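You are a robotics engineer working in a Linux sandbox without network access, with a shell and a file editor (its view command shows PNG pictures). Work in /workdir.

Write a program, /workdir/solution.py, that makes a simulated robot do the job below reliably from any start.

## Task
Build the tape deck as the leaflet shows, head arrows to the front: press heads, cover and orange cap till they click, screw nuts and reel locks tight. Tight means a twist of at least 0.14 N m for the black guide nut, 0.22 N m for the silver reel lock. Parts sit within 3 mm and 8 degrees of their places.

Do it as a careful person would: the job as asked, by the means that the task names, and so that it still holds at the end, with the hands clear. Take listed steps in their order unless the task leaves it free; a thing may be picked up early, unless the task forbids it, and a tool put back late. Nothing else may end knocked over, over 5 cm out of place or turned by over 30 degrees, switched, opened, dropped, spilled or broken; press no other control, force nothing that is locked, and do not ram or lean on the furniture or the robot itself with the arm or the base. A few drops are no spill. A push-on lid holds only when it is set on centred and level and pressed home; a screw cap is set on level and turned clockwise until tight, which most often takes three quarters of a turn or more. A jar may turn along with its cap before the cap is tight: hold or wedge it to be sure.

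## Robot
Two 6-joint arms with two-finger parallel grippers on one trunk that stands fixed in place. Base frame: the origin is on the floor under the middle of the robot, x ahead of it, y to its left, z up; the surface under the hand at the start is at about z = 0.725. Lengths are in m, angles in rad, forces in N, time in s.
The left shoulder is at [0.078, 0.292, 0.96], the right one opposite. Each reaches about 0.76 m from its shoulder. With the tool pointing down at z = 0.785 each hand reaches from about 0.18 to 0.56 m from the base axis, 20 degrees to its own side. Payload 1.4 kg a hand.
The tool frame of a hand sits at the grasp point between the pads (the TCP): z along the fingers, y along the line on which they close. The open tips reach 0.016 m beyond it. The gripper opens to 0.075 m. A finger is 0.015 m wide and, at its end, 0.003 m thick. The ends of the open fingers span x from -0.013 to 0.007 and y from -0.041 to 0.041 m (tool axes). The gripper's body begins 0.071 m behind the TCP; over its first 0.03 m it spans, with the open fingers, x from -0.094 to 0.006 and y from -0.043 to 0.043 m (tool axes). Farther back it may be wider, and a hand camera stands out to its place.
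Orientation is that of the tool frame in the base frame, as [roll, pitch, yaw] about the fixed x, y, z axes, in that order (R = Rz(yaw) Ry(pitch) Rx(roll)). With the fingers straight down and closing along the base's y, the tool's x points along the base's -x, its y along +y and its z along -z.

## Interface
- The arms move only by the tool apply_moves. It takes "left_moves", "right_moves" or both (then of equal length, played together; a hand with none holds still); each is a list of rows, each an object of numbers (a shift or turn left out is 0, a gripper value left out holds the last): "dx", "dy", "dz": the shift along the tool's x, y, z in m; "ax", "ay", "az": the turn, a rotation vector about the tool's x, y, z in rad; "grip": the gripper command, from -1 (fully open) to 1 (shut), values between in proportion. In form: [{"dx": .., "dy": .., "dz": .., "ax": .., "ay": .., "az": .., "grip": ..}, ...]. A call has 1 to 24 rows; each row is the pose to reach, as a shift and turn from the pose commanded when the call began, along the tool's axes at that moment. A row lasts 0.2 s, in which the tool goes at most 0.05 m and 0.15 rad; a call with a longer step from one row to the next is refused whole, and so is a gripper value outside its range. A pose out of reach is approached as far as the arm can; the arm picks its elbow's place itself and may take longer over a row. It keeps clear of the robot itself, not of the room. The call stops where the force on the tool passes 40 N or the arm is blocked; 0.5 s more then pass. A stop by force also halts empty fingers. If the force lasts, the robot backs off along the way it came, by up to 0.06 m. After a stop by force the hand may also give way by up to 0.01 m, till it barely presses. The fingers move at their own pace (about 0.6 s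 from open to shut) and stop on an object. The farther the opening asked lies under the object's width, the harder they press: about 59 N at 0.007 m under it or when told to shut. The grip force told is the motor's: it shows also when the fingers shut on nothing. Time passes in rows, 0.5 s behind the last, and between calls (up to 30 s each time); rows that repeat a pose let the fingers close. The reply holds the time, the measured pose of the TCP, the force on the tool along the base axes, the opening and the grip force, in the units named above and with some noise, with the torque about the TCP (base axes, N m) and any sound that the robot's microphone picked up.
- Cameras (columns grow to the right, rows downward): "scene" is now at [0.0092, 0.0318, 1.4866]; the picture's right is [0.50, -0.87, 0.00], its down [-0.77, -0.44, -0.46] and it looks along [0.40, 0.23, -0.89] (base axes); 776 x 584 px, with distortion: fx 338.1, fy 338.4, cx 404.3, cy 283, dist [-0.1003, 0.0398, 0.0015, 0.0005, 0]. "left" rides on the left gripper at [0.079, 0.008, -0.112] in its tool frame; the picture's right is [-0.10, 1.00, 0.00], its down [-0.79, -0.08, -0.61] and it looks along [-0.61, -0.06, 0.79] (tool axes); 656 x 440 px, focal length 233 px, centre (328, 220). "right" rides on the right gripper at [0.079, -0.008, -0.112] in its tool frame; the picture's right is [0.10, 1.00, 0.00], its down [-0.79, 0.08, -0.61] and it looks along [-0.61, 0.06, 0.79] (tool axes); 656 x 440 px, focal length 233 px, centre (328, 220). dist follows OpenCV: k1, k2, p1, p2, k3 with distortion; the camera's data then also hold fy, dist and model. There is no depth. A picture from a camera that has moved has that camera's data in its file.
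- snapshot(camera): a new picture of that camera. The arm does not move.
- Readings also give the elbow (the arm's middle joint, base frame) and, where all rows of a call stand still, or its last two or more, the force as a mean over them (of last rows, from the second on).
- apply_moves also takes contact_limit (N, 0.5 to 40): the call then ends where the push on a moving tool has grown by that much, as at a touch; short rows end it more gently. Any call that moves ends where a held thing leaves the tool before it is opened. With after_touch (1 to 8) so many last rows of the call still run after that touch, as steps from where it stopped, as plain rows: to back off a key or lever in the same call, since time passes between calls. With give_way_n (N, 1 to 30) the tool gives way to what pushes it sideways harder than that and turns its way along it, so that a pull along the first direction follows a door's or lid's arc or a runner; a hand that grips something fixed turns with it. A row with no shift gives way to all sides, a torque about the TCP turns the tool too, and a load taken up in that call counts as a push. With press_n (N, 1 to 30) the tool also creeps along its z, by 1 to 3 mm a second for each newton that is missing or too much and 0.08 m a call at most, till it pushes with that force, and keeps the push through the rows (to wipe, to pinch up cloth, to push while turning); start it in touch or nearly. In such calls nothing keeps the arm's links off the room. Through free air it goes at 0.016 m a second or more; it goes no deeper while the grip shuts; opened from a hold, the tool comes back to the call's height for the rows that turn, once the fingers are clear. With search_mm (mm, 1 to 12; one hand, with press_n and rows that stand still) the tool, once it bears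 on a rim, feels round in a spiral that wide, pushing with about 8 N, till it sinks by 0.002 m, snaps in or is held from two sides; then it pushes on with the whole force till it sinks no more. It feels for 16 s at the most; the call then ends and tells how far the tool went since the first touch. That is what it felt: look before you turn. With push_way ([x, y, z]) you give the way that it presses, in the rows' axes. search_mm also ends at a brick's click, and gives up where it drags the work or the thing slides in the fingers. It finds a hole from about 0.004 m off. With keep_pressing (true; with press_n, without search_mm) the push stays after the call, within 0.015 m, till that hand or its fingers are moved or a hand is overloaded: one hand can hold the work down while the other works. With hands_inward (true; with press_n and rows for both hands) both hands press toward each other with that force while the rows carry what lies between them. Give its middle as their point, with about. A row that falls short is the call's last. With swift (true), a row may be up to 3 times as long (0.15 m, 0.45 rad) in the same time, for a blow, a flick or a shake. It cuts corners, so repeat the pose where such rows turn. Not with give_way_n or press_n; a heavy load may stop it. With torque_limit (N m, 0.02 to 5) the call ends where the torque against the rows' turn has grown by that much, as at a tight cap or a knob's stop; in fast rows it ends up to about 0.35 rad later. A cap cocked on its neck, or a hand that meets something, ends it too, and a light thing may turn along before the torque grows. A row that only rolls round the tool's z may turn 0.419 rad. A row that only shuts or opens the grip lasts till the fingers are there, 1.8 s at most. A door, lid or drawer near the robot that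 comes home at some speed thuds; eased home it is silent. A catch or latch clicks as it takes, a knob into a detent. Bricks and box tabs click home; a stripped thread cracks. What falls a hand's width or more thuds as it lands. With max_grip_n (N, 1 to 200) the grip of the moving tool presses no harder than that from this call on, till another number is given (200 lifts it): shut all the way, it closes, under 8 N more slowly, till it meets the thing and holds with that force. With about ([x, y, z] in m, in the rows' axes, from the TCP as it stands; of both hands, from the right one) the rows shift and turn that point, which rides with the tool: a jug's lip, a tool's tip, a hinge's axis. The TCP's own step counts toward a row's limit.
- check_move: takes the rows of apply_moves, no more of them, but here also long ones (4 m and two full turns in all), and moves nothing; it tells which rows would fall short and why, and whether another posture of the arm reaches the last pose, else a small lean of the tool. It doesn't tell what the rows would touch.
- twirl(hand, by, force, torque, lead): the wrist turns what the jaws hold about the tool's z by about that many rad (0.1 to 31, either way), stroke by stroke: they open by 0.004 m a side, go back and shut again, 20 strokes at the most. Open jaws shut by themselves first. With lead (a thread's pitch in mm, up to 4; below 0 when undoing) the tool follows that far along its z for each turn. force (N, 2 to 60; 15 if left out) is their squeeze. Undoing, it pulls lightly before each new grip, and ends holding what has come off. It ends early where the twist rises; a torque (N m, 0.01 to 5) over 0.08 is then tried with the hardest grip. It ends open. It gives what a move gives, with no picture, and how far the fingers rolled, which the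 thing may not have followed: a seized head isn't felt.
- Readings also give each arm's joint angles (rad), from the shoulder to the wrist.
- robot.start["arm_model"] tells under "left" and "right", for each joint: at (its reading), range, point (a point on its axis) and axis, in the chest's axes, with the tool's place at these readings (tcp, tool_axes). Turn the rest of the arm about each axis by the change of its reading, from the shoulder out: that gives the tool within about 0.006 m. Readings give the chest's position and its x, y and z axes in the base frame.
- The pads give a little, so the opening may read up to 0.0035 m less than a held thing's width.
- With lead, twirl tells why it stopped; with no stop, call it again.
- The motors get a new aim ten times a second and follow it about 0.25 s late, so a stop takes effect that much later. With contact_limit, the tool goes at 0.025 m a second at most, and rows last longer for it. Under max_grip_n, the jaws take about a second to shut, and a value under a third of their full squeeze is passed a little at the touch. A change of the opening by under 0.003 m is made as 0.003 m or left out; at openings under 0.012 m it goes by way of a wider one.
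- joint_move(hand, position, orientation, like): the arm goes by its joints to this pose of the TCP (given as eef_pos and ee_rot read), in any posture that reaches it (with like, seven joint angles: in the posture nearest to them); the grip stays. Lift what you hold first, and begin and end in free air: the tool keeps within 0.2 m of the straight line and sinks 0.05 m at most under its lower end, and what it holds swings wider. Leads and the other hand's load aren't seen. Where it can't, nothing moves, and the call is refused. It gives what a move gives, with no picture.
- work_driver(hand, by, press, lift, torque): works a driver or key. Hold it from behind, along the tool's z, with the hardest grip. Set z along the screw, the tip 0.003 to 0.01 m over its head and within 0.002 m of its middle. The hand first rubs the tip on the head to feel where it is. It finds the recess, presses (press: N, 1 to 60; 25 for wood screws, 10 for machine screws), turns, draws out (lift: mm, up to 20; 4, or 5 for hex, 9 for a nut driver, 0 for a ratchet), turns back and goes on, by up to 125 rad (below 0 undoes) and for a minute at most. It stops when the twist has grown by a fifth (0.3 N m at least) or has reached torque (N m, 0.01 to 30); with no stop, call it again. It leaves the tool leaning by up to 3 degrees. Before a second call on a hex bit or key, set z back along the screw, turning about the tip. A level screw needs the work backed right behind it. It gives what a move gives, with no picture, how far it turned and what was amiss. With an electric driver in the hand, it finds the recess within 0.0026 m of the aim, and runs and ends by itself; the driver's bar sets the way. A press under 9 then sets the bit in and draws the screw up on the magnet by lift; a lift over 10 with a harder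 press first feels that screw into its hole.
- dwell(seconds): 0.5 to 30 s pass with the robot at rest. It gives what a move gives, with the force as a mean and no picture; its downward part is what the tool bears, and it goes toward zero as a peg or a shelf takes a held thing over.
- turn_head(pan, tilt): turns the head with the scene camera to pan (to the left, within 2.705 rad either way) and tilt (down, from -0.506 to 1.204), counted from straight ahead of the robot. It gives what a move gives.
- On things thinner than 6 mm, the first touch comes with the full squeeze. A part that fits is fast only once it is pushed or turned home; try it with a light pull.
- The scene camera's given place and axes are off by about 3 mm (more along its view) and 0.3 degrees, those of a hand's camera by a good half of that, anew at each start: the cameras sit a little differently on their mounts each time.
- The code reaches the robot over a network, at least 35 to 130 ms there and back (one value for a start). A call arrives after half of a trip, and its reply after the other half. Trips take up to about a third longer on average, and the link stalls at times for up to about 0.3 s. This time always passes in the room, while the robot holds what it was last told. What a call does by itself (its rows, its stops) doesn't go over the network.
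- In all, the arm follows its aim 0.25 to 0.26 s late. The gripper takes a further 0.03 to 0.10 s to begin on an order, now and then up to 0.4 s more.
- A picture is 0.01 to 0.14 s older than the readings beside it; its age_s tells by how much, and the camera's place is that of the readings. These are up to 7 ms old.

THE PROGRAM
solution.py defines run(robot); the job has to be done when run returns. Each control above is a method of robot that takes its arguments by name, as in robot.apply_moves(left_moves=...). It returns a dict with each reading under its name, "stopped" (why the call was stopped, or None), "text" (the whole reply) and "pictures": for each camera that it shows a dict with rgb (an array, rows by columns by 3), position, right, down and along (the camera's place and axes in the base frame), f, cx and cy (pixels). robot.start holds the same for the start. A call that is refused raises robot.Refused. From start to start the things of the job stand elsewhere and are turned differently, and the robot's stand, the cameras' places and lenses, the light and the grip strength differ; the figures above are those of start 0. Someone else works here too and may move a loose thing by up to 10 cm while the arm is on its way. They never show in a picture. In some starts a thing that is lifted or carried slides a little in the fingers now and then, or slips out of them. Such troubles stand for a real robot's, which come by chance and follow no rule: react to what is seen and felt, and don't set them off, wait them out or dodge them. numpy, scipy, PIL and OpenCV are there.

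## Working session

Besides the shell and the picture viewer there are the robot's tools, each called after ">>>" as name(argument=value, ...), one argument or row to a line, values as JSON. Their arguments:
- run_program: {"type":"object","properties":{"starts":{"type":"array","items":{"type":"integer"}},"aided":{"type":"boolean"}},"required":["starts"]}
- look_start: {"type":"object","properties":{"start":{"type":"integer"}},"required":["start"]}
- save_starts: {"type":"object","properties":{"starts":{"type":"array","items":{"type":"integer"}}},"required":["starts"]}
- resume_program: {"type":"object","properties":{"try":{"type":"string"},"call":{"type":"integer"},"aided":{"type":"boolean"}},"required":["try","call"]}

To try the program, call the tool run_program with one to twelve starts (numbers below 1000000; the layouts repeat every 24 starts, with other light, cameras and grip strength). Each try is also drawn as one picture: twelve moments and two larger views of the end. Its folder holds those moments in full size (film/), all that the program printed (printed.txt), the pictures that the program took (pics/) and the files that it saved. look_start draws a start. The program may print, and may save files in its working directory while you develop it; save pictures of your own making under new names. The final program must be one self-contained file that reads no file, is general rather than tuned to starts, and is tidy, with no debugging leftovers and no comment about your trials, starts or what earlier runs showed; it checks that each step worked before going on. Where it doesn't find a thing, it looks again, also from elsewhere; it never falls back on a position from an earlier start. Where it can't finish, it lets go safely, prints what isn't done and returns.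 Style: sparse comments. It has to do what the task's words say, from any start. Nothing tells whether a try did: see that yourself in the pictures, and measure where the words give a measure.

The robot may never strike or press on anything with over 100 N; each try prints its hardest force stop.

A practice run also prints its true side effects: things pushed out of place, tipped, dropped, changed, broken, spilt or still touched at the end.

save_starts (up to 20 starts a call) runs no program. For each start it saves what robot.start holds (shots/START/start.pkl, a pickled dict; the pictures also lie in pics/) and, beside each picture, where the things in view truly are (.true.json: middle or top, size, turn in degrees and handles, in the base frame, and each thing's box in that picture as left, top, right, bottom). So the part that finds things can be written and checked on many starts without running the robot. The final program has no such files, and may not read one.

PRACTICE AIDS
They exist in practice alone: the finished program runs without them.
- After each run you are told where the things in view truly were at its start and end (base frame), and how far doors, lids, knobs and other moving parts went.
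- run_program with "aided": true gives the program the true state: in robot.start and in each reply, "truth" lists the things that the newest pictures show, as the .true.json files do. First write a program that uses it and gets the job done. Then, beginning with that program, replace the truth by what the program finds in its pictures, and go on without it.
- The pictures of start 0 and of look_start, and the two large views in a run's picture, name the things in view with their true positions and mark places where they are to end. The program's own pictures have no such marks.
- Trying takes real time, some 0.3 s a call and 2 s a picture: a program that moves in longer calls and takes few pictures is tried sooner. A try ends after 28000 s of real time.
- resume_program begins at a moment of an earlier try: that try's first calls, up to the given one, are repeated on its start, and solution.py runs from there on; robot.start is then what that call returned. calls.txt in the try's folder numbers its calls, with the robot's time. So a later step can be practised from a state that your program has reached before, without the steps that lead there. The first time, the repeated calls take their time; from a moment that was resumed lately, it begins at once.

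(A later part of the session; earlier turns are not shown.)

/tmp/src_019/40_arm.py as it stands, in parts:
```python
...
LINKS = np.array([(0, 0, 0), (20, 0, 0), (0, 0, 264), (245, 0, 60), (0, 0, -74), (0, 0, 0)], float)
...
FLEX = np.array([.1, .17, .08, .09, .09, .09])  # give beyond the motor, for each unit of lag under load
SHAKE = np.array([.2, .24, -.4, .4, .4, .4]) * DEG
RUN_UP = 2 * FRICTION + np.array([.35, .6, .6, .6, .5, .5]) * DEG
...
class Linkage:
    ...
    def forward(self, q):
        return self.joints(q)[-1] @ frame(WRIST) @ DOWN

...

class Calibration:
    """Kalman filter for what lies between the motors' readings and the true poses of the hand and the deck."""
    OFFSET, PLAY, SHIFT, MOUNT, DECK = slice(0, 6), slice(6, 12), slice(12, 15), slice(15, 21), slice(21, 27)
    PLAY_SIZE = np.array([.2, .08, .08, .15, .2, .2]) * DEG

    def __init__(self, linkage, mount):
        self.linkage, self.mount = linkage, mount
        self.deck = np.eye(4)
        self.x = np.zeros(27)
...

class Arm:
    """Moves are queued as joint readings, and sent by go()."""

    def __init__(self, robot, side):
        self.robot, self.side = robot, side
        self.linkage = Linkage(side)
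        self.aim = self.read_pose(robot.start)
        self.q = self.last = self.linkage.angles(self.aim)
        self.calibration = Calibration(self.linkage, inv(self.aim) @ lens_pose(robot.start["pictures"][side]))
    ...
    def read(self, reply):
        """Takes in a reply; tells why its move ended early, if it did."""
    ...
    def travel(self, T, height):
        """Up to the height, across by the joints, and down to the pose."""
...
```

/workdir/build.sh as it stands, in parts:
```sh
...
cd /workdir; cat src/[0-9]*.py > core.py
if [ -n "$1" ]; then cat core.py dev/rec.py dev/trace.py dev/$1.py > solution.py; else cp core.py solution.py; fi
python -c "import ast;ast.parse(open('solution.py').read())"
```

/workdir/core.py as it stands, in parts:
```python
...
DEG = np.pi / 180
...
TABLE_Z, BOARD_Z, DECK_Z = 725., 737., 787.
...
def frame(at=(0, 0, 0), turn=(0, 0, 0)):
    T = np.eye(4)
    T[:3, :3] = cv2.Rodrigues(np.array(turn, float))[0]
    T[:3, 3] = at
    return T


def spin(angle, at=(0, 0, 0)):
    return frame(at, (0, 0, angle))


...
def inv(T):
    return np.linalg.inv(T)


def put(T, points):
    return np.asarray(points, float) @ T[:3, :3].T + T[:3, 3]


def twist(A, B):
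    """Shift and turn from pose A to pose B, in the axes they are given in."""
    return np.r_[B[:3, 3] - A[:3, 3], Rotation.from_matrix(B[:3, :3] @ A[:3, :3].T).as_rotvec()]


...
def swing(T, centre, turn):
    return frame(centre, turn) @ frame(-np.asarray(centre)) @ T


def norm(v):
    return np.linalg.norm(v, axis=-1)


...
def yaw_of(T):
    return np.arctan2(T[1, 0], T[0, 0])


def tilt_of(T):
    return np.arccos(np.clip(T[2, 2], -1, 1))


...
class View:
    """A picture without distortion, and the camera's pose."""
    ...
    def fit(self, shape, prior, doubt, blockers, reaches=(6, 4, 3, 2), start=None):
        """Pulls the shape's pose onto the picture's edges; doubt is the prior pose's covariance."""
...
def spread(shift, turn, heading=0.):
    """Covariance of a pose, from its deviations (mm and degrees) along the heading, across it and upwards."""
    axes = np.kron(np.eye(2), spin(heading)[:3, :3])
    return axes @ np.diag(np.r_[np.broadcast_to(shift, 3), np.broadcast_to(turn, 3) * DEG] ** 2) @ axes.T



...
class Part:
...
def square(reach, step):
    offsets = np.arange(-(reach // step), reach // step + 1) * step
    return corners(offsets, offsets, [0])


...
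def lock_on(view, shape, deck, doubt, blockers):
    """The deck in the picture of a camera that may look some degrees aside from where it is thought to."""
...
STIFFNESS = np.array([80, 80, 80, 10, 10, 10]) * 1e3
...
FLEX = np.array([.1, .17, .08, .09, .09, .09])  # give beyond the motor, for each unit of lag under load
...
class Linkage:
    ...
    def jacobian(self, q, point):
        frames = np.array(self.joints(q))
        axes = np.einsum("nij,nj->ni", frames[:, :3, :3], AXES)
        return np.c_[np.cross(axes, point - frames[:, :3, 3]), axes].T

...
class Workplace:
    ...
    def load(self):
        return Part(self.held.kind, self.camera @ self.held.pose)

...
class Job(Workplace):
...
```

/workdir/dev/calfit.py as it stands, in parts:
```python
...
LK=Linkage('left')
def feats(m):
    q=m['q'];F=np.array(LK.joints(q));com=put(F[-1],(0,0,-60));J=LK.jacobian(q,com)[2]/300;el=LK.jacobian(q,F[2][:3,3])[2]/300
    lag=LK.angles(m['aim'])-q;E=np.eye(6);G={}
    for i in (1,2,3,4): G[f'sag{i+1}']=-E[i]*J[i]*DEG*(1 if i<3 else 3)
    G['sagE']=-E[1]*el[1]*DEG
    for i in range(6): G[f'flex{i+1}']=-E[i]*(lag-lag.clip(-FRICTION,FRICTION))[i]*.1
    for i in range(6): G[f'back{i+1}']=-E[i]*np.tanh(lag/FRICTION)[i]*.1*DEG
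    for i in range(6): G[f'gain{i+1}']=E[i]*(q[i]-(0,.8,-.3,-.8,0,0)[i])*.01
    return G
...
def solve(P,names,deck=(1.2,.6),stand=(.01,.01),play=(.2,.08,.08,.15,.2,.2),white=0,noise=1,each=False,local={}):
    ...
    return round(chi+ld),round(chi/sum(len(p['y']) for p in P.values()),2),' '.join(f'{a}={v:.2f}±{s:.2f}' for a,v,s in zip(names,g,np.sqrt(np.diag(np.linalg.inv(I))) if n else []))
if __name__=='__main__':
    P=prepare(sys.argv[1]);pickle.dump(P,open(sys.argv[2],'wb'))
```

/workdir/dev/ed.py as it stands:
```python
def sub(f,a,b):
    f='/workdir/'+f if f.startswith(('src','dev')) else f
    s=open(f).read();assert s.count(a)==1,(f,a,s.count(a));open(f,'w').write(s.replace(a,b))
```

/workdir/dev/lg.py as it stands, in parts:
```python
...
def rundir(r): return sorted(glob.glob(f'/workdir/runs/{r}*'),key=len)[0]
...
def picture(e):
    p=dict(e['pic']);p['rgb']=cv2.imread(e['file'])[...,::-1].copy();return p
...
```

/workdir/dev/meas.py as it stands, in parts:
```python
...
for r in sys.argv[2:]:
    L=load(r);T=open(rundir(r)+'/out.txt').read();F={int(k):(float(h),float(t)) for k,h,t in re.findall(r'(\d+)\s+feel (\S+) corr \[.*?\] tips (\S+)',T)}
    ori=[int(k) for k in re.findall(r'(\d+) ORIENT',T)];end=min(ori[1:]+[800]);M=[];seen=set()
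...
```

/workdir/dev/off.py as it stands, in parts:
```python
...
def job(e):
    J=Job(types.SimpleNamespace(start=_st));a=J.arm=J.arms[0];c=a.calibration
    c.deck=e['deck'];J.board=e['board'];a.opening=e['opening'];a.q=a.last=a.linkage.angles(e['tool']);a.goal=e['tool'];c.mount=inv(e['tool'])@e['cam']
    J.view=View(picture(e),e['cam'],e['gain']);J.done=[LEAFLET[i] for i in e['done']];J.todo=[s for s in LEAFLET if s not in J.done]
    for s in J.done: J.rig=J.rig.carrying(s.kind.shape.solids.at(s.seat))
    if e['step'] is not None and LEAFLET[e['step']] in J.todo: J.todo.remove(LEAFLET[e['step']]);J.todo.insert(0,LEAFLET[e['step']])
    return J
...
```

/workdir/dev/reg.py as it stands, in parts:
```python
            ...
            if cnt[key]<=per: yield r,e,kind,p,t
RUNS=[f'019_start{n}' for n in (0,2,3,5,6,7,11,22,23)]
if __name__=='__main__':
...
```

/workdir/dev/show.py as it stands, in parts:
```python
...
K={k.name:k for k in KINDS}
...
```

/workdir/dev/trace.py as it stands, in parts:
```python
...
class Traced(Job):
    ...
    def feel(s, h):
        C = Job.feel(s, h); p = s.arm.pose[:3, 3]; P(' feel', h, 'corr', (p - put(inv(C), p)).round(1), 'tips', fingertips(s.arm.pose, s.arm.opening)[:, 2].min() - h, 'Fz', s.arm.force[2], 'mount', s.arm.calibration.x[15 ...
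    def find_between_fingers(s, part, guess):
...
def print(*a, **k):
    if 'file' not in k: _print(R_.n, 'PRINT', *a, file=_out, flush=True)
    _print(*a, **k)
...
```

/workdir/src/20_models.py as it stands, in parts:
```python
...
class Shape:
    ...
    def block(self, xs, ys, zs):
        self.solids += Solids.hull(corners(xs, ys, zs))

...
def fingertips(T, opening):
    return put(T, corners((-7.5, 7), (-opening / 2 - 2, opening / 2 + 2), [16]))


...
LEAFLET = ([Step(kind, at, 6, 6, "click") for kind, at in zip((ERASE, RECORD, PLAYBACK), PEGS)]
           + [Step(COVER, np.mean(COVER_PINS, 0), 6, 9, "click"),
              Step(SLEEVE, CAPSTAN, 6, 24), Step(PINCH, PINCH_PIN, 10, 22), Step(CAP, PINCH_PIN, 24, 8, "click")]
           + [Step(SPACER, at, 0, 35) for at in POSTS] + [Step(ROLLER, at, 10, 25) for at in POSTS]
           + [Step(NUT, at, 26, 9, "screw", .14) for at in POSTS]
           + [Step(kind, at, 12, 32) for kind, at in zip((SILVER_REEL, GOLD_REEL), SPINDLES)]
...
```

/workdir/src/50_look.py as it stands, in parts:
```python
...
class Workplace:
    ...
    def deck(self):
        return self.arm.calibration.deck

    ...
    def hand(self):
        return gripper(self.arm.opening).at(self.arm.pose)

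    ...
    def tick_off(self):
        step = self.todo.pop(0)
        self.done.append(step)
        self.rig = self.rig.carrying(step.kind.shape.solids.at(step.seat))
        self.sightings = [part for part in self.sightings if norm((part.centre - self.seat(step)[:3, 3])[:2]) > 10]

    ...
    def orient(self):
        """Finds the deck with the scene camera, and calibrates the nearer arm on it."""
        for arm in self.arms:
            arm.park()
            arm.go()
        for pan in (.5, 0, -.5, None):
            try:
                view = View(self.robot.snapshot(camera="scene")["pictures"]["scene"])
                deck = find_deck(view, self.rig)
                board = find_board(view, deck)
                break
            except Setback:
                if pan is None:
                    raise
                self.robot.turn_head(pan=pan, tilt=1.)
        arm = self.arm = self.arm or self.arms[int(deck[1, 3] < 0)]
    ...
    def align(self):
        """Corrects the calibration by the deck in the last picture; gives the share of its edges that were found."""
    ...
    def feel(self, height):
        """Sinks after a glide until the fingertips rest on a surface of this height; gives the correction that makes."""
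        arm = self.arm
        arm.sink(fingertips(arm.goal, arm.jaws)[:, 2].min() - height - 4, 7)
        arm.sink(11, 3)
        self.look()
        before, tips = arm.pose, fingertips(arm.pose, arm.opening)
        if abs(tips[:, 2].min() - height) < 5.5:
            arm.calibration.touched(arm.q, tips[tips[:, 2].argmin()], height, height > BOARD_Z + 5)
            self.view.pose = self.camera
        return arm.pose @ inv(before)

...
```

```bash
cd /workdir && python - <<'E'
import sys;sys.path.insert(0,'dev')
from ed import sub
sub('dev/calfit.py',"    G['sagE']=","    for l in (60,100,140): G[f'w{l}']=-FLEX/STIFFNESS*LK.jacobian(q,put(F[-1],(0,0,-l)))[2]*5\n    G['sagE']=")
E
python dev/calfit.py /tmp/meas.pkl /tmp/lin.pkl; cat > /tmp/f1.py <<'E'
import sys;sys.path.insert(0,'/workdir/dev')
from calfit import *
P=pickle.load(open('/tmp/lin.pkl','rb'));Hh=['hdeck','hboard','htable'];R=dict(deck=(.01,.001),stand=(.7,.01))
for l in (60,100,140): print(solve(P,[f'w{l}'],**R))
N=['w100','flex2','flex3','back1']
print(solve(P,N,**R));print(solve(P,N+Hh,**R))
for noise in (1,.5):
  for s in (1,.6,.35): print(noise,s,solve(P,N,**R,noise=noise,play=np.array((.2,.08,.08,.15,.2,.2))*s))
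base=np.array((.2,.08,.08,.15,.2,.2))*.6
for i in range(6):
    print(i,[solve(P,N,**R,noise=.5,play=base*np.where(np.arange(6)==i,f,1))[0] for f in (.5,.75,1.33,2)])
for w in (.01,.02,.04): print('white',w,solve(P,N,**R,noise=.5,play=base,white=w)[0])
E
time python /tmp/f1.py
```

```text
(18974, np.float64(0.35), 'w60=1.54±0.08')
(18979, np.float64(0.35), 'w100=1.27±0.07')
(18990, np.float64(0.35), 'w140=1.05±0.06')
(18733, np.float64(0.32), 'w100=1.27±0.07 flex2=-0.76±0.06 flex3=-0.41±0.14 back1=1.03±0.13')
(18704, np.float64(0.31), 'w100=1.26±0.07 flex2=-0.72±0.06 flex3=-0.40±0.14 back1=1.02±0.13 hdeck=-0.49±0.18 hboard=-0.11±0.17 htable=0.31±0.18')
1 1 (18733, np.float64(0.32), 'w100=1.27±0.07 flex2=-0.76±0.06 flex3=-0.41±0.14 back1=1.03±0.13')
1 0.6 (15856, np.float64(0.49), 'w100=1.32±0.05 flex2=-0.76±0.04 flex3=-0.38±0.10 back1=1.04±0.08')
1 0.35 (14755, np.float64(0.8), 'w100=1.32±0.03 flex2=-0.76±0.03 flex3=-0.37±0.06 back1=1.06±0.05')
0.5 1 (17653, np.float64(0.7), 'w100=1.16±0.06 flex2=-0.75±0.05 flex3=-0.51±0.13 back1=1.04±0.12')
0.5 0.6 (15337, np.float64(1.06), 'w100=1.25±0.04 flex2=-0.75±0.03 flex3=-0.43±0.08 back1=1.03±0.07')
0.5 0.35 (15671, np.float64(1.69), 'w100=1.31±0.03 flex2=-0.75±0.02 flex3=-0.38±0.05 back1=1.04±0.04')
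0 [15345, 15153, 15718, 16500]
1 [15712, 15448, 15346, 15622]
2 [15571, 15432, 15290, 15400]
3 [15693, 15393, 15450, 15899]
4 [15145, 15174, 15625, 16243]
5 [15030, 15116, 15689, 16396]
white 0.01 15401
white 0.02 15644
white 0.04 16524
real	0m27.904s
user	0m54.069s
sys	0m0.827s
```

```bash
cd /workdir && python - <<'E'
import re
f='src/40_arm.py';s=open(f).read()
a=s.index('class Calibration:');b=s.index('class Arm:')
s=s[:a]+'''def sag(q):
    """How far the joints give under the hand's weight."""
    angles = np.cumsum(q[1:4])
    reach = LINKS[2:5, 0] * np.cos(angles) + (LINKS[2:5, 2] - (0, 0, HAND_LEVER)) * np.sin(angles)
    levers = np.r_[0, np.cumsum(reach[::-1])[::-1], -HAND_LEVER * np.sin(q[4]) * np.cos(angles[2]), 0]
    return HAND_WEIGHT * levers * FLEX / STIFFNESS


def carried(T, point):
    """How the point shifts and turns with a shift and turn along the axes of the frame T."""
    R = T[:3, :3]
    return np.block([[R, np.cross(R.T, point - T[:3, 3]).T], [np.zeros((3, 3)), R]])


class Calibration:
    """Kalman filter for what lies between the motors' readings and the hand's true pose, reckoned from the deck."""
    OFFSET, PLAY, BASE, MOUNT = (slice(k, k + 6) for k in range(0, 24, 6))
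    PLAY_SIZE = np.array([.15, .08, .08, .13, .14, .14]) * DEG

    def __init__(self, linkage, mount):
        self.linkage, self.mount = linkage, mount
        self.deck, self.base = np.eye(4), np.eye(4)
        self.x = np.zeros(24)
        self.forget()

    def forget(self):
        self.P = np.diag(np.r_[np.array([1.2, 1.2, 1.2, 2.5, 2.5, 2.5]) * DEG, self.PLAY_SIZE,
                               [7] * 3, np.array([.3, 1, .2]) * DEG, 1.3, 1.3, 2, [.2 * DEG] * 3] ** 2)

    def error(self, q):
        return self.x[self.OFFSET] + self.x[self.PLAY] + sag(q)

    def tool(self, q):
        return self.base @ self.linkage.forward(q + self.error(q))

    def lens(self):
        return self.mount @ frame(*self.x[self.MOUNT].reshape(2, 3))

    def camera(self, q):
        return self.tool(q) @ self.lens()

    def reading(self, T):
        q = self.linkage.angles(inv(self.base) @ T)
        return q - self.error(q)

    def moved(self, travel):
        keep = np.ones(24)
        keep[self.PLAY] = np.exp(-norm(travel) / .3)
        keep[6] *= np.exp(-abs(travel[0]) / .02)
        self.x *= keep
        self.P *= np.outer(keep, keep)
        self.P[self.PLAY, self.PLAY] += np.diag(self.PLAY_SIZE ** 2 * (1 - keep[self.PLAY] ** 2))

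    def sensitivity(self, q, point):
        """How a point that rides with the camera shifts and turns with each unknown."""
        joints = self.linkage.jacobian(q + self.error(q), put(inv(self.base), point))
        return np.c_[joints, joints, carried(frame(self.linkage.base), point), carried(self.camera(q), point)]

    def doubt(self, q):
        H = self.sensitivity(q, self.deck[:3, 3])
        return H @ self.P @ H.T + spread(.1, .02)

    def correct(self, change):
        self.x += change
        self.base = frame(self.x[self.BASE][:3]) @ swing(np.eye(4), self.linkage.base, self.x[self.BASE][3:])

    def saw(self, q, fit):
        doubt = self.doubt(q)
        gain = self.P @ self.sensitivity(q, self.deck[:3, 3]).T @ np.linalg.inv(doubt)
        self.P -= gain @ (doubt - fit.doubt) @ gain.T
        self.correct(-gain @ twist(self.deck, fit.pose))

    def touched(self, q, point, height):
        row = self.sensitivity(q, point)[2]
        row[self.MOUNT] = 0
        gain = self.P @ row / (row @ self.P @ row + .3 ** 2)
        self.P -= np.outer(gain, row @ self.P)
        self.correct(gain * (height - point[2]))


'''+s[b:]
s=s.replace('SHAKE = np','HAND_WEIGHT, HAND_LEVER = 6.4, 100.\nSHAKE = np')
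open(f,'w').write(s)
import sys;sys.path.insert(0,'dev')
from ed import sub
sub('src/50_look.py','height, height > BOARD_Z + 5)','height)')
sub('dev/trace.py',"s.arm.calibration.x[15:18].round(1), 'deck', s.deck[2, 3], tilt_of(s.deck) / DEG)","s.arm.calibration.x[18:21].round(1), 'base', (s.arm.calibration.x[15:17] / DEG).round(2))")
sub('dev/off.py',"a.q=a.last=a.linkage.angles(e['tool'])","a.q=a.last=c.reading(e['tool'])")
sub('dev/off.py',"c.mount=inv(e['tool'])@e['cam']","c.mount=inv(c.tool(a.q))@e['cam']")
E
./build.sh; cat > /tmp/rp.py <<'E'
# replay of the real filter on logged pictures
import sys;sys.path.insert(0,'/workdir/dev')
from off import *
import json,re
def replay(r,end,show=()):
    L=load(r);d=rundir(r);st=dict(L['start']);st['pictures']={c:dict(json.load(open(f'{d}/pics/000_{c}.json')),rgb=np.zeros((9,9,3))) for c in('left','right')}
    J=Job(types.SimpleNamespace(start=st));a=J.arm=J.arms[0];c=a.calibration;E=L['log'];c.deck=spin(yaw_of(E[0]['deck']),(*E[0]['deck'][:2,3],787));J.board=E[0]['board']
    T=open(d+'/out.txt').read();F={int(k):(float(h),float(t)) for k,h,t in re.findall(r'(\d+)\s+feel (\S+) corr \[.*?\] tips (\S+)',T)};out=[];na=0;mv=[];TD=None
    for k,e in enumerate(E):
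        n=e['pic']['n']
        if n>end: break
        c.moved(e['q']-a.q);a.q=e['q'];a.opening=e['opening'];J.view=View(picture(e),J.camera,e['gain'])
        while len(J.done)<len(e['done']):
            s=LEAFLET[e['done'][len(J.done)]];J.todo.remove(s);J.todo.insert(0,s);J.tick_off()
        J.held=e['held'] and Part(K[e['held'][0]],e['held'][1])
        if k==0: c.saw(a.q,lock_on(J.view,J.rig,J.deck,c.doubt(a.q),J.hand()));c.forget();J.view.pose=J.camera
        b=a.pose;sh=J.align();na+=bool(e['aligned']) and sh<.6
        if k>3 and sh>.6: mv.append(twist(b,a.pose)[:3])
        if n in F and abs(F[n][1])<2:
            t=fingertips(a.pose,a.opening);t=t[t[:,2].argmin()];h=787 if F[n][0]>760 else F[n][0];out.append(f'{h:.0f}:{h-t[2]:+.1f}');c.touched(a.q,t,h)
        for t in e['truth'] or []:
            if 'deck' in t['name']: TD=spin(t['yaw']*DEG,(t['centre'][0]*1e3,t['centre'][1]*1e3,t['centre'][2]*1e3+3))
        if n in show: yield J,e,c.deck@inv(TD)
    print(r,'lost',na,'rms',np.sqrt(np.mean(np.square(mv),0)),'base',c.x[15:17]/DEG,' '.join(out))
if __name__=='__main__':
    for n in (0,3,11,22,23): list(replay(f'019_start{n}',520))
E
time python /tmp/rp.py
```

```text
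019_start0 lost 2 rms [0.3  0.57 0.2 ] base [-0.11 -1.43] 787:-0.0 737:-0.7 737:-1.1 737:-0.3 737:+0.0 737:-1.0 737:-0.4 725:-0.3 725:-0.3 725:+0.2 725:-0.7 725:-0.3 737:-0.3 737:+0.4 737:+0.3 737:+0.3 737:-0.3
019_start3 lost 0 rms [0.53 0.65 0.42] base [-0.41 -0.86] 787:-0.2 737:-0.4 737:-0.0 737:-1.1 737:-0.2 737:-0.0 737:-0.1
019_start11 lost 1 rms [0.34 0.64 0.19] base [ 0.03 -1.3 ] 787:-2.5 737:-1.4 737:-1.2 737:-0.8 737:-2.2 737:-1.1 737:-1.6 725:-4.1 725:-2.3 725:-1.9 725:-1.5 737:+0.6 725:-1.6 737:-0.4
019_start22 lost 0 rms [0.47 0.77 0.3 ] base [ 0.01 -1.22] 787:-0.4 737:+0.6 737:-0.9 737:-0.7 737:+0.1 737:+0.0 737:+0.4 725:-0.1 725:-0.6 725:+1.5 725:-0.0 725:-4.5 725:+0.1 725:+0.8 737:-0.2 725:+0.2
019_start23 lost 4 rms [0.31 0.74 0.31] base [ 0.1  -1.48] 787:-1.8 737:+0.4 737:-0.4 737:+0.6 737:+0.3 737:-0.1 737:-0.4 725:+0.6 725:-0.5 725:-0.4 725:-0.5 737:+0.8 725:-0.5 737:+0.8 725:+0.1
real	0m29.384s
user	0m28.061s
sys	0m1.445s
```

```bash
cd /workdir; cat build.sh; ls src dev; wc -l src/*; cat src/60_job.py
```

```text
#!/bin/bash
cd /workdir; cat src/[0-9]*.py > core.py
if [ -n "$1" ]; then cat core.py dev/rec.py dev/trace.py dev/$1.py > solution.py; else cp core.py solution.py; fi
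python -c "import ast;ast.parse(open('solution.py').read())"
dev:
calfit.py
cmp.py
crops.py
dyn.py
e3.py
e4.py
e5.py
e6.py
ed.py
exp1.py
exp2.py
fake.py
fallen.py
full.py
l.sh
lg.py
meas.py
o.sh
off.py
old.py
old_job.py
plans.py
probe.py
raw.py
rec.py
reg.py
resurvey.py
rs.sh
scanall.py
show.py
sm.py
smoke.py
trace.py

src:
10_base.py
20_models.py
30_vision.py
35_search.py
40_arm.py
45_plan.py
50_look.py
60_job.py
  137 src/10_base.py
  315 src/20_models.py
  181 src/30_vision.py
  171 src/35_search.py
  340 src/40_arm.py
  220 src/45_plan.py
  268 src/50_look.py
  375 src/60_job.py
 2007 total


# ---------------------------------------------------------------- the job

ATTEMPTS = 6
PECKS = [(0, 0), (0, 0), (1.2, 0), (-1.2, 0), (0, 1.2), (0, -1.2)]
HOVER = 6.  # how far over its pin a part is lined up
PRESENT = .27  # the score from which a part counts as seen on its pin
SPARE_TORQUE = .2  # the joints' friction shows in the torque reading, so that has to pass the leaflet's by this much


class Job(Workplace):
    def __init__(self, robot):
        super().__init__(robot)
        self.clicked = None

    def holds(self, width):
        return -4.5 < self.arm.opening - width < 2

    def choose(self, step):
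        if not any(part.kind is step.kind for part in self.loose()):
            self.survey([step.kind], self.lost.get(step.kind, self.arm.pose[:3, 3]))
        parts = [part for part in self.loose() if part.kind is step.kind]
        if not parts:
            raise Setback("it is not to be found")
        return min(parts, key=lambda part: norm(part.centre - self.seat(step)[:3, 3]) - 500 * (part.score > GOOD))

    def approach(self, step):
        """Brings the open hand above a part of the step's kind; gives the part, and where to take and put it."""
        part, looks = None, 0
        for _ in range(24):
            if part is None:
                part, looks = self.choose(step), 0
            planner = self.planner(part)
            plan = planner.holds(step)
            vantage = planner.vantage(plan[0].pose if plan else None)
            if vantage is None or looks > (4 if plan else 0):
                self.give_up(part)
                part = None
                continue
            way = twist(self.arm.pose, vantage)
            if looks and norm(way[:3]) < 20 + 10 * (looks - 1) and norm(way[3:]) < .4 + .2 * (looks - 1):
                return part, *plan
            self.arm.jaws = plan[0].opening if plan else 40
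            self.arm.travel(vantage, CRUISE)
            self.arm.glide(vantage)
            self.go()
            self.arm.learn()
            part, looks = self.inspect(part), looks + 1
        raise Setback("none is found that can be taken")

    def find_between_fingers(self, part, guess):
        """The part as the last picture shows it, unless the deck hides it."""
        if not self.view.shows(np.eye(4), part.centre[None], self.fixtures()).all():
            return part
        blockers = self.hand() + self.fixtures()
        part = refine(self.view, guess, blockers, self.footing(part)[2] - guess.low)
        if self.view.rate(part.kind.shape, part.pose[None], blockers)[1][0] < .3:
            raise Setback("it is not between the fingers")
        return part

    def straddle(self, part, take, touch):
        """Brings the open fingers round the part; a touch on the ground first tells their height."""
        arm, grip = self.arm, frame(-part.centre) @ take.pose
        tips = fingertips(take.pose, take.opening)
        ground = self.ground().top(tips).max()
        lowered = gripper(take.opening).at(lift(take.pose, ground - tips[:, 2].min()))
        touch = touch and not part.kind.large and lowered.clearance(self.planner(part).things) > 3
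        for k in range(4):
            wanted = frame(part.centre) @ grip
            arm.line(backed(wanted, 24), 12)
            arm.glide(backed(wanted, 24))
            if touch:
                part, touch = self.find_between_fingers(part, Part(part.kind, self.feel(ground) @ part.pose)), False
                continue
            arm.sink(24, 6, backed)
            self.look()
            if tips[:, 2].min() < part.low - 3 and part.kind.large:
                break
            arm.learn()
            part = self.find_between_fingers(part, part)
            miss = twist(arm.pose, frame(part.centre) @ grip)[:3] @ spin(heading_of(grip))[:3, :3]
            if (np.abs(miss - (0, 0, .4)) < (2.2, 3, 1.6 + .3 * k)).all():
                break
        return part

    def pick(self, part, take):
        """Shuts the fingers on the part, again if they have come too high or too low on it, and lifts it."""
        arm, grip = self.arm, frame(-part.centre) @ take.pose
        clear = max(fingertips(take.pose, take.opening)[:, 2].min() - part.low, 0)
        arm.jaws = take.opening
        arm.line(lift(take.pose, ABOVE))
        for k in range(4):
            part = self.straddle(part, Hold(frame(part.centre) @ grip, take.opening), k == 0)
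            arm.fingers(0)
            self.go(max_grip_n=200)
            tips = fingertips(arm.pose, arm.opening)[:, 2].min() - part.low
            if self.holds(part.width(arm.pose)) and min(clear, 3.5) - 2.3 < tips < clear + 3.5:
                break
            arm.fingers(take.opening)
        else:
            raise Setback("the fingers do not get a good hold of it")
        self.forget(part)
        centred = frame((inv(grip)[1, 3] - put(inv(arm.pose), part.centre)[1]) * arm.pose[:3, 1]) @ part.pose
        self.held = Part(part.kind, inv(self.camera) @ centred)
        self.taken = self.held.pose
        self.look()
        self.watch_load((1.5, .6, .5))
        self.taken = self.held.pose
        arm.line(lift(arm.goal, 25), 10)

    def release(self, opening):
        arm, self.held = self.arm, None
        arm.fingers(opening)
        if abs(arm.goal[2, 1]) > .3:
            arm.line(arm.goal @ frame(-28 * UP), 7)
        arm.line(lift(arm.goal, np.clip(CRUISE + 30 - arm.goal[2, 3], 0, ABOVE)), 10)
        arm.wait(2)
        self.go()

    def set_down(self, place):
        """Lowers the held part on to the table and lets go."""
        arm = self.arm
        if place.pose is None:
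            raise Setback("there is no room to set it down")
        part = Part(self.held.kind, place.pose @ inv(arm.pose) @ self.load.pose)
        above = lift(place.pose, 25 + max(TABLE_Z - part.low, -1.5))
        arm.travel(lift(above, 20), CRUISE + 20)
        arm.glide(above)
        self.look()
        arm.learn()
        arm.glide(above)
        arm.sink(28.5, 4)
        self.go()
        part = self.load
        self.release(place.opening)
        self.lost[part.kind] = part.centre
        self.sightings.append(Part(part.kind, lift(part.pose, TABLE_Z - part.low), .7))

    def fetch(self, step):
        """Takes the step's part so that it can be set on its place, and gives the hold for that."""
        for _ in range(7):
            part, take, place, direct = self.approach(step)
            self.pick(part, take)
            if direct:
                return place
            self.set_down(place)
        raise Setback("it does not come to stand upright")

    def line_up(self, step, turn, aside, shifts):
        """Steers the held part over its pin by sight."""
        arm, reach = self.arm, step.kind.radius if step.kind.turns else 0

        def wanted():
            return frame(aside) @ self.seat(step) @ spin(turn, (0, 0, step.pin + HOVER))

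        for k in range(6):
            arm.glide(wanted() @ inv(self.load.pose) @ arm.pose)
            self.look()
            arm.learn()
            self.watch_load(shifts)
            miss = twist(self.load.pose, wanted())
            if norm(miss[:2]) + reach * abs(miss[5]) < (.45 if step.fixing == "click" else .7) + .08 * k and miss[2] < 3:
                break

    def depth(self, step):
        """How far the held part is on its pin."""
        return step.pin - self.offset(step)[2]

    def aim_at_depth(self, step, depth, pace):
        """Aims straight up or down, at where the held part would be so far on its pin."""
        arm = self.arm
        arm.line(lift(arm.goal, arm.pose[2, 3] - arm.goal[2, 3] + self.depth(step) - depth), pace)

    def peck(self, step):
        self.arm.sink((7 if step.fixing else 10) - self.depth(step), 2.5)
        self.go()
        return self.depth(step)

    def click_home(self, step):
        """Presses harder and harder; tells whether the part has clicked."""
        arm = self.arm
        arm.heard = ""
        for force in (21, 27, 32):
            arm.press(self.load.centre, force)
            stopped = arm.go()
            if "snap" in arm.heard:
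                self.clicked = step
                return True
            if stopped or force > 25 and self.depth(step) < 1.5:
                break
        return False

    def start_thread(self, step):
        """Turns the part as far as the hand can go; tells whether it then holds against a light pull."""
        arm, foot = self.arm, self.seat(step)[:3, 3]
        headings = self.planner().free_headings(foot, step.kind.tips + 4, pitch_of(arm.pose), step.kind.size[0])
        span = np.clip(-arm.turn_to(headings[0]), 0, 3.3) if headings else 0
        arm.arc(foot, -span * UP, .14)
        self.aim_at_depth(step, -18, 4)
        arm.wait()
        self.go()
        if self.depth(step) > -7:
            arm.line(lift(arm.goal, -18), 9)
            return True
        arm.arc(foot, span * UP, .14)
        self.go()
        return False

    def lower(self, step):
        """Takes the part down its pin; tells whether it has come to its seat."""
        self.arm.sink(self.arm.goal[2, 3] - self.arm.pose[2, 3] + self.offset(step)[2] + 4, 5)
        self.go()
        if self.offset(step)[2] > 3:
            self.arm.press(self.load.centre, 8)
            self.go()
        return self.offset(step)[2] < 3.5

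    def set_on(self, step, place):
        """Gets the held part on to its pin: lowered to its seat, clicked home, or started on its thread."""
        arm, kind = self.arm, step.kind
        turn = yaw_of(inv(self.seat(step)) @ place.pose @ inv(arm.pose) @ self.load.pose)
        if kind.turns:
            turn = min(kind.turns, key=lambda other: abs(wrap(other - turn)))
        for _ in range(2):
            arm.travel(lift(self.seat(step) @ spin(turn), 58 - step.seat[2, 3]) @ inv(self.load.pose) @ arm.pose, CRUISE)
            arm.wait(2)
            if self.look():
                break
            self.orient()
        shifts = (.6, .4, .6)
        self.watch_load(shifts)
        self.aim_at_depth(step, -HOVER - 8, 12)
        for aside in PECKS:
            self.line_up(step, turn, put(spin(heading_of(arm.pose)), (*aside, 0)), shifts)
            depth = self.peck(step)
            rested = inv(self.camera) @ lift(self.load.pose, depth)
            if step.fixing is None:
                if depth > 5.5 and self.lower(step):
                    return
            elif depth > -2.5 and (self.click_home if step.fixing == "click" else self.start_thread)(step):
                return
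            self.aim_at_depth(step, -HOVER - 6, 8)
            arm.settle()
            if -7 < depth < 5.5:
                self.held.pose, self.taken, shifts = rested, rested, (1.5, .5, .2)
        self.go()
        raise Setback("it does not go on")

    def tighten(self, step, foot):
        """Twists the part in growing steps; tells whether it has come to bear well over the leaflet's torque."""
        for turn in np.arange(1.5, 6, .6) * DEG:
            self.arm.arc(foot, -turn * UP, turn / 2.5)
            if self.arm.go(max_grip_n=200):
                break
            if self.arm.torque[2] > step.torque + SPARE_TORQUE:
                return True
        return False

    def regrip(self, foot, heading, pitch, opening):
        """Lets go of a part on its thread, and takes it again from this heading."""
        arm = self.arm
        arm.fingers(opening)
        arm.settle()
        back = arm.turn_to(heading)
        arm.line(frame(foot) @ grasp_axis(4, heading - back, pitch), 8)
        arm.arc(foot, back * UP, .28)
        self.go(swift=True)
        arm.shake()
        arm.fingers(0)
        self.go(max_grip_n=25)

    def screw(self, step):
        arm, self.held, width = self.arm, None, step.kind.size[0]
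        planner, foot, opening = self.planner(), self.seat(step)[:3, 3], width + 22
        runs = {pitch: planner.free_headings(foot, 4, pitch, opening) for pitch in PITCHES[PITCHES >= 0]}
        pitch = max(runs, key=lambda pitch: min(len(runs[pitch]), 20) - 6 * pitch)
        if len(runs[pitch]) < 4:
            raise Setback("there is no room to turn it")
        headings = runs[pitch][max(0, len(runs[pitch]) - 20) // 2:][:20]
        span, stiff = headings[-1] - headings[0], False
        for _ in range(int(10 * 2 * np.pi / span)):
            self.regrip(foot, headings[-1], pitch, opening)
            if not self.holds(width):
                raise Setback("it has come off its thread")
            if stiff and self.tighten(step, foot):
                return self.release(opening)
            arm.goal = lift(arm.goal, -3)
            arm.arc(foot, -span * UP, .14)
            stiff = arm.go(torque_limit=.12, max_grip_n=25) or arm.torque[2] > .2
        raise Setback("it does not get tight")

    def finish(self, step):
        """Looks at the step's pin, and tells whether its part is there for good; one that sits amiss counts as loose."""
        self.look()
        part, kind = self.sitting(step), step.kind
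        if part.score < PRESENT:
            return False
        if step.fixing == "screw":
            self.screw(step)
            return True
        miss = twist(self.seat(step), part.pose)
        askew = min(abs(wrap(miss[5] - turn)) for turn in kind.turns) if kind.turns else 0
        if miss[2] < 3.5 and askew < 8 * DEG and (step.fixing is None or self.clicked is step):
            return True
        self.sightings.append(Part(kind, part.pose))
        return False

    def mount(self, step):
        self.clicked = None
        place = self.fetch(step)
        self.set_on(step, place)
        if step.fixing == "screw":
            return self.screw(step)
        self.release(place.opening)
        if not self.finish(step):
            self.lost[step.kind] = self.seat(step)[:3, 3]
            raise Setback("it does not sit on its place")

    def recover(self, step):
        """Gets the hand clear; what it still holds stays on its pin, or else goes on the table."""
        arm = self.arm
        arm.rows, arm.last, arm.goal = [], arm.linkage.angles(arm.aim), arm.pose
        holding = self.held and self.holds(self.load.width(arm.pose))
        if holding and (self.depth(step) < 0 or norm(self.offset(step)[:2]) > 4):
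            return self.set_down(self.planner().free_spot(pitch_of(arm.pose), arm.opening))
        if self.held:
            self.lost[step.kind] = self.load.centre
        self.release(arm.jaws or min(arm.opening + 15, 75))

    def resume(self, step):
        """After a setback: gets clear, and tells whether the step could be finished with a part already on its pin."""
        self.recover(step)
        overlook = self.planner().overlook(step)
        if overlook.pose is None:
            return False
        self.arm.jaws = overlook.opening
        self.arm.travel(overlook.pose, CRUISE)
        self.arm.wait(2)
        return self.finish(step)

    def carry_out(self, step):
        for attempt in range(ATTEMPTS):
            try:
                if not (attempt and self.resume(step)):
                    self.mount(step)
                return
            except Setback as setback:
                print(f"{step.kind.name}: {setback}")
        raise Setback(f"the {step.kind.name} has failed {ATTEMPTS} times")

    def build(self):
        self.orient()
        self.feel_deck()
        self.survey(KINDS)
        while self.todo:
            self.carry_out(self.todo[0])
            self.tick_off()

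    def withdraw(self):
        if self.arm:
            if self.todo:
                self.recover(self.todo[0])
            self.arm.park()
            self.go()


def run(robot):
    job = Job(robot)
    for stage in (job.build, job.withdraw):
        try:
            stage()
        except (Setback, robot.Refused) as trouble:
            print(f"Stopped: {trouble}")
    print("Not done: " + ", ".join(step.kind.name for step in job.todo) if job.todo else "The deck is built.")
```

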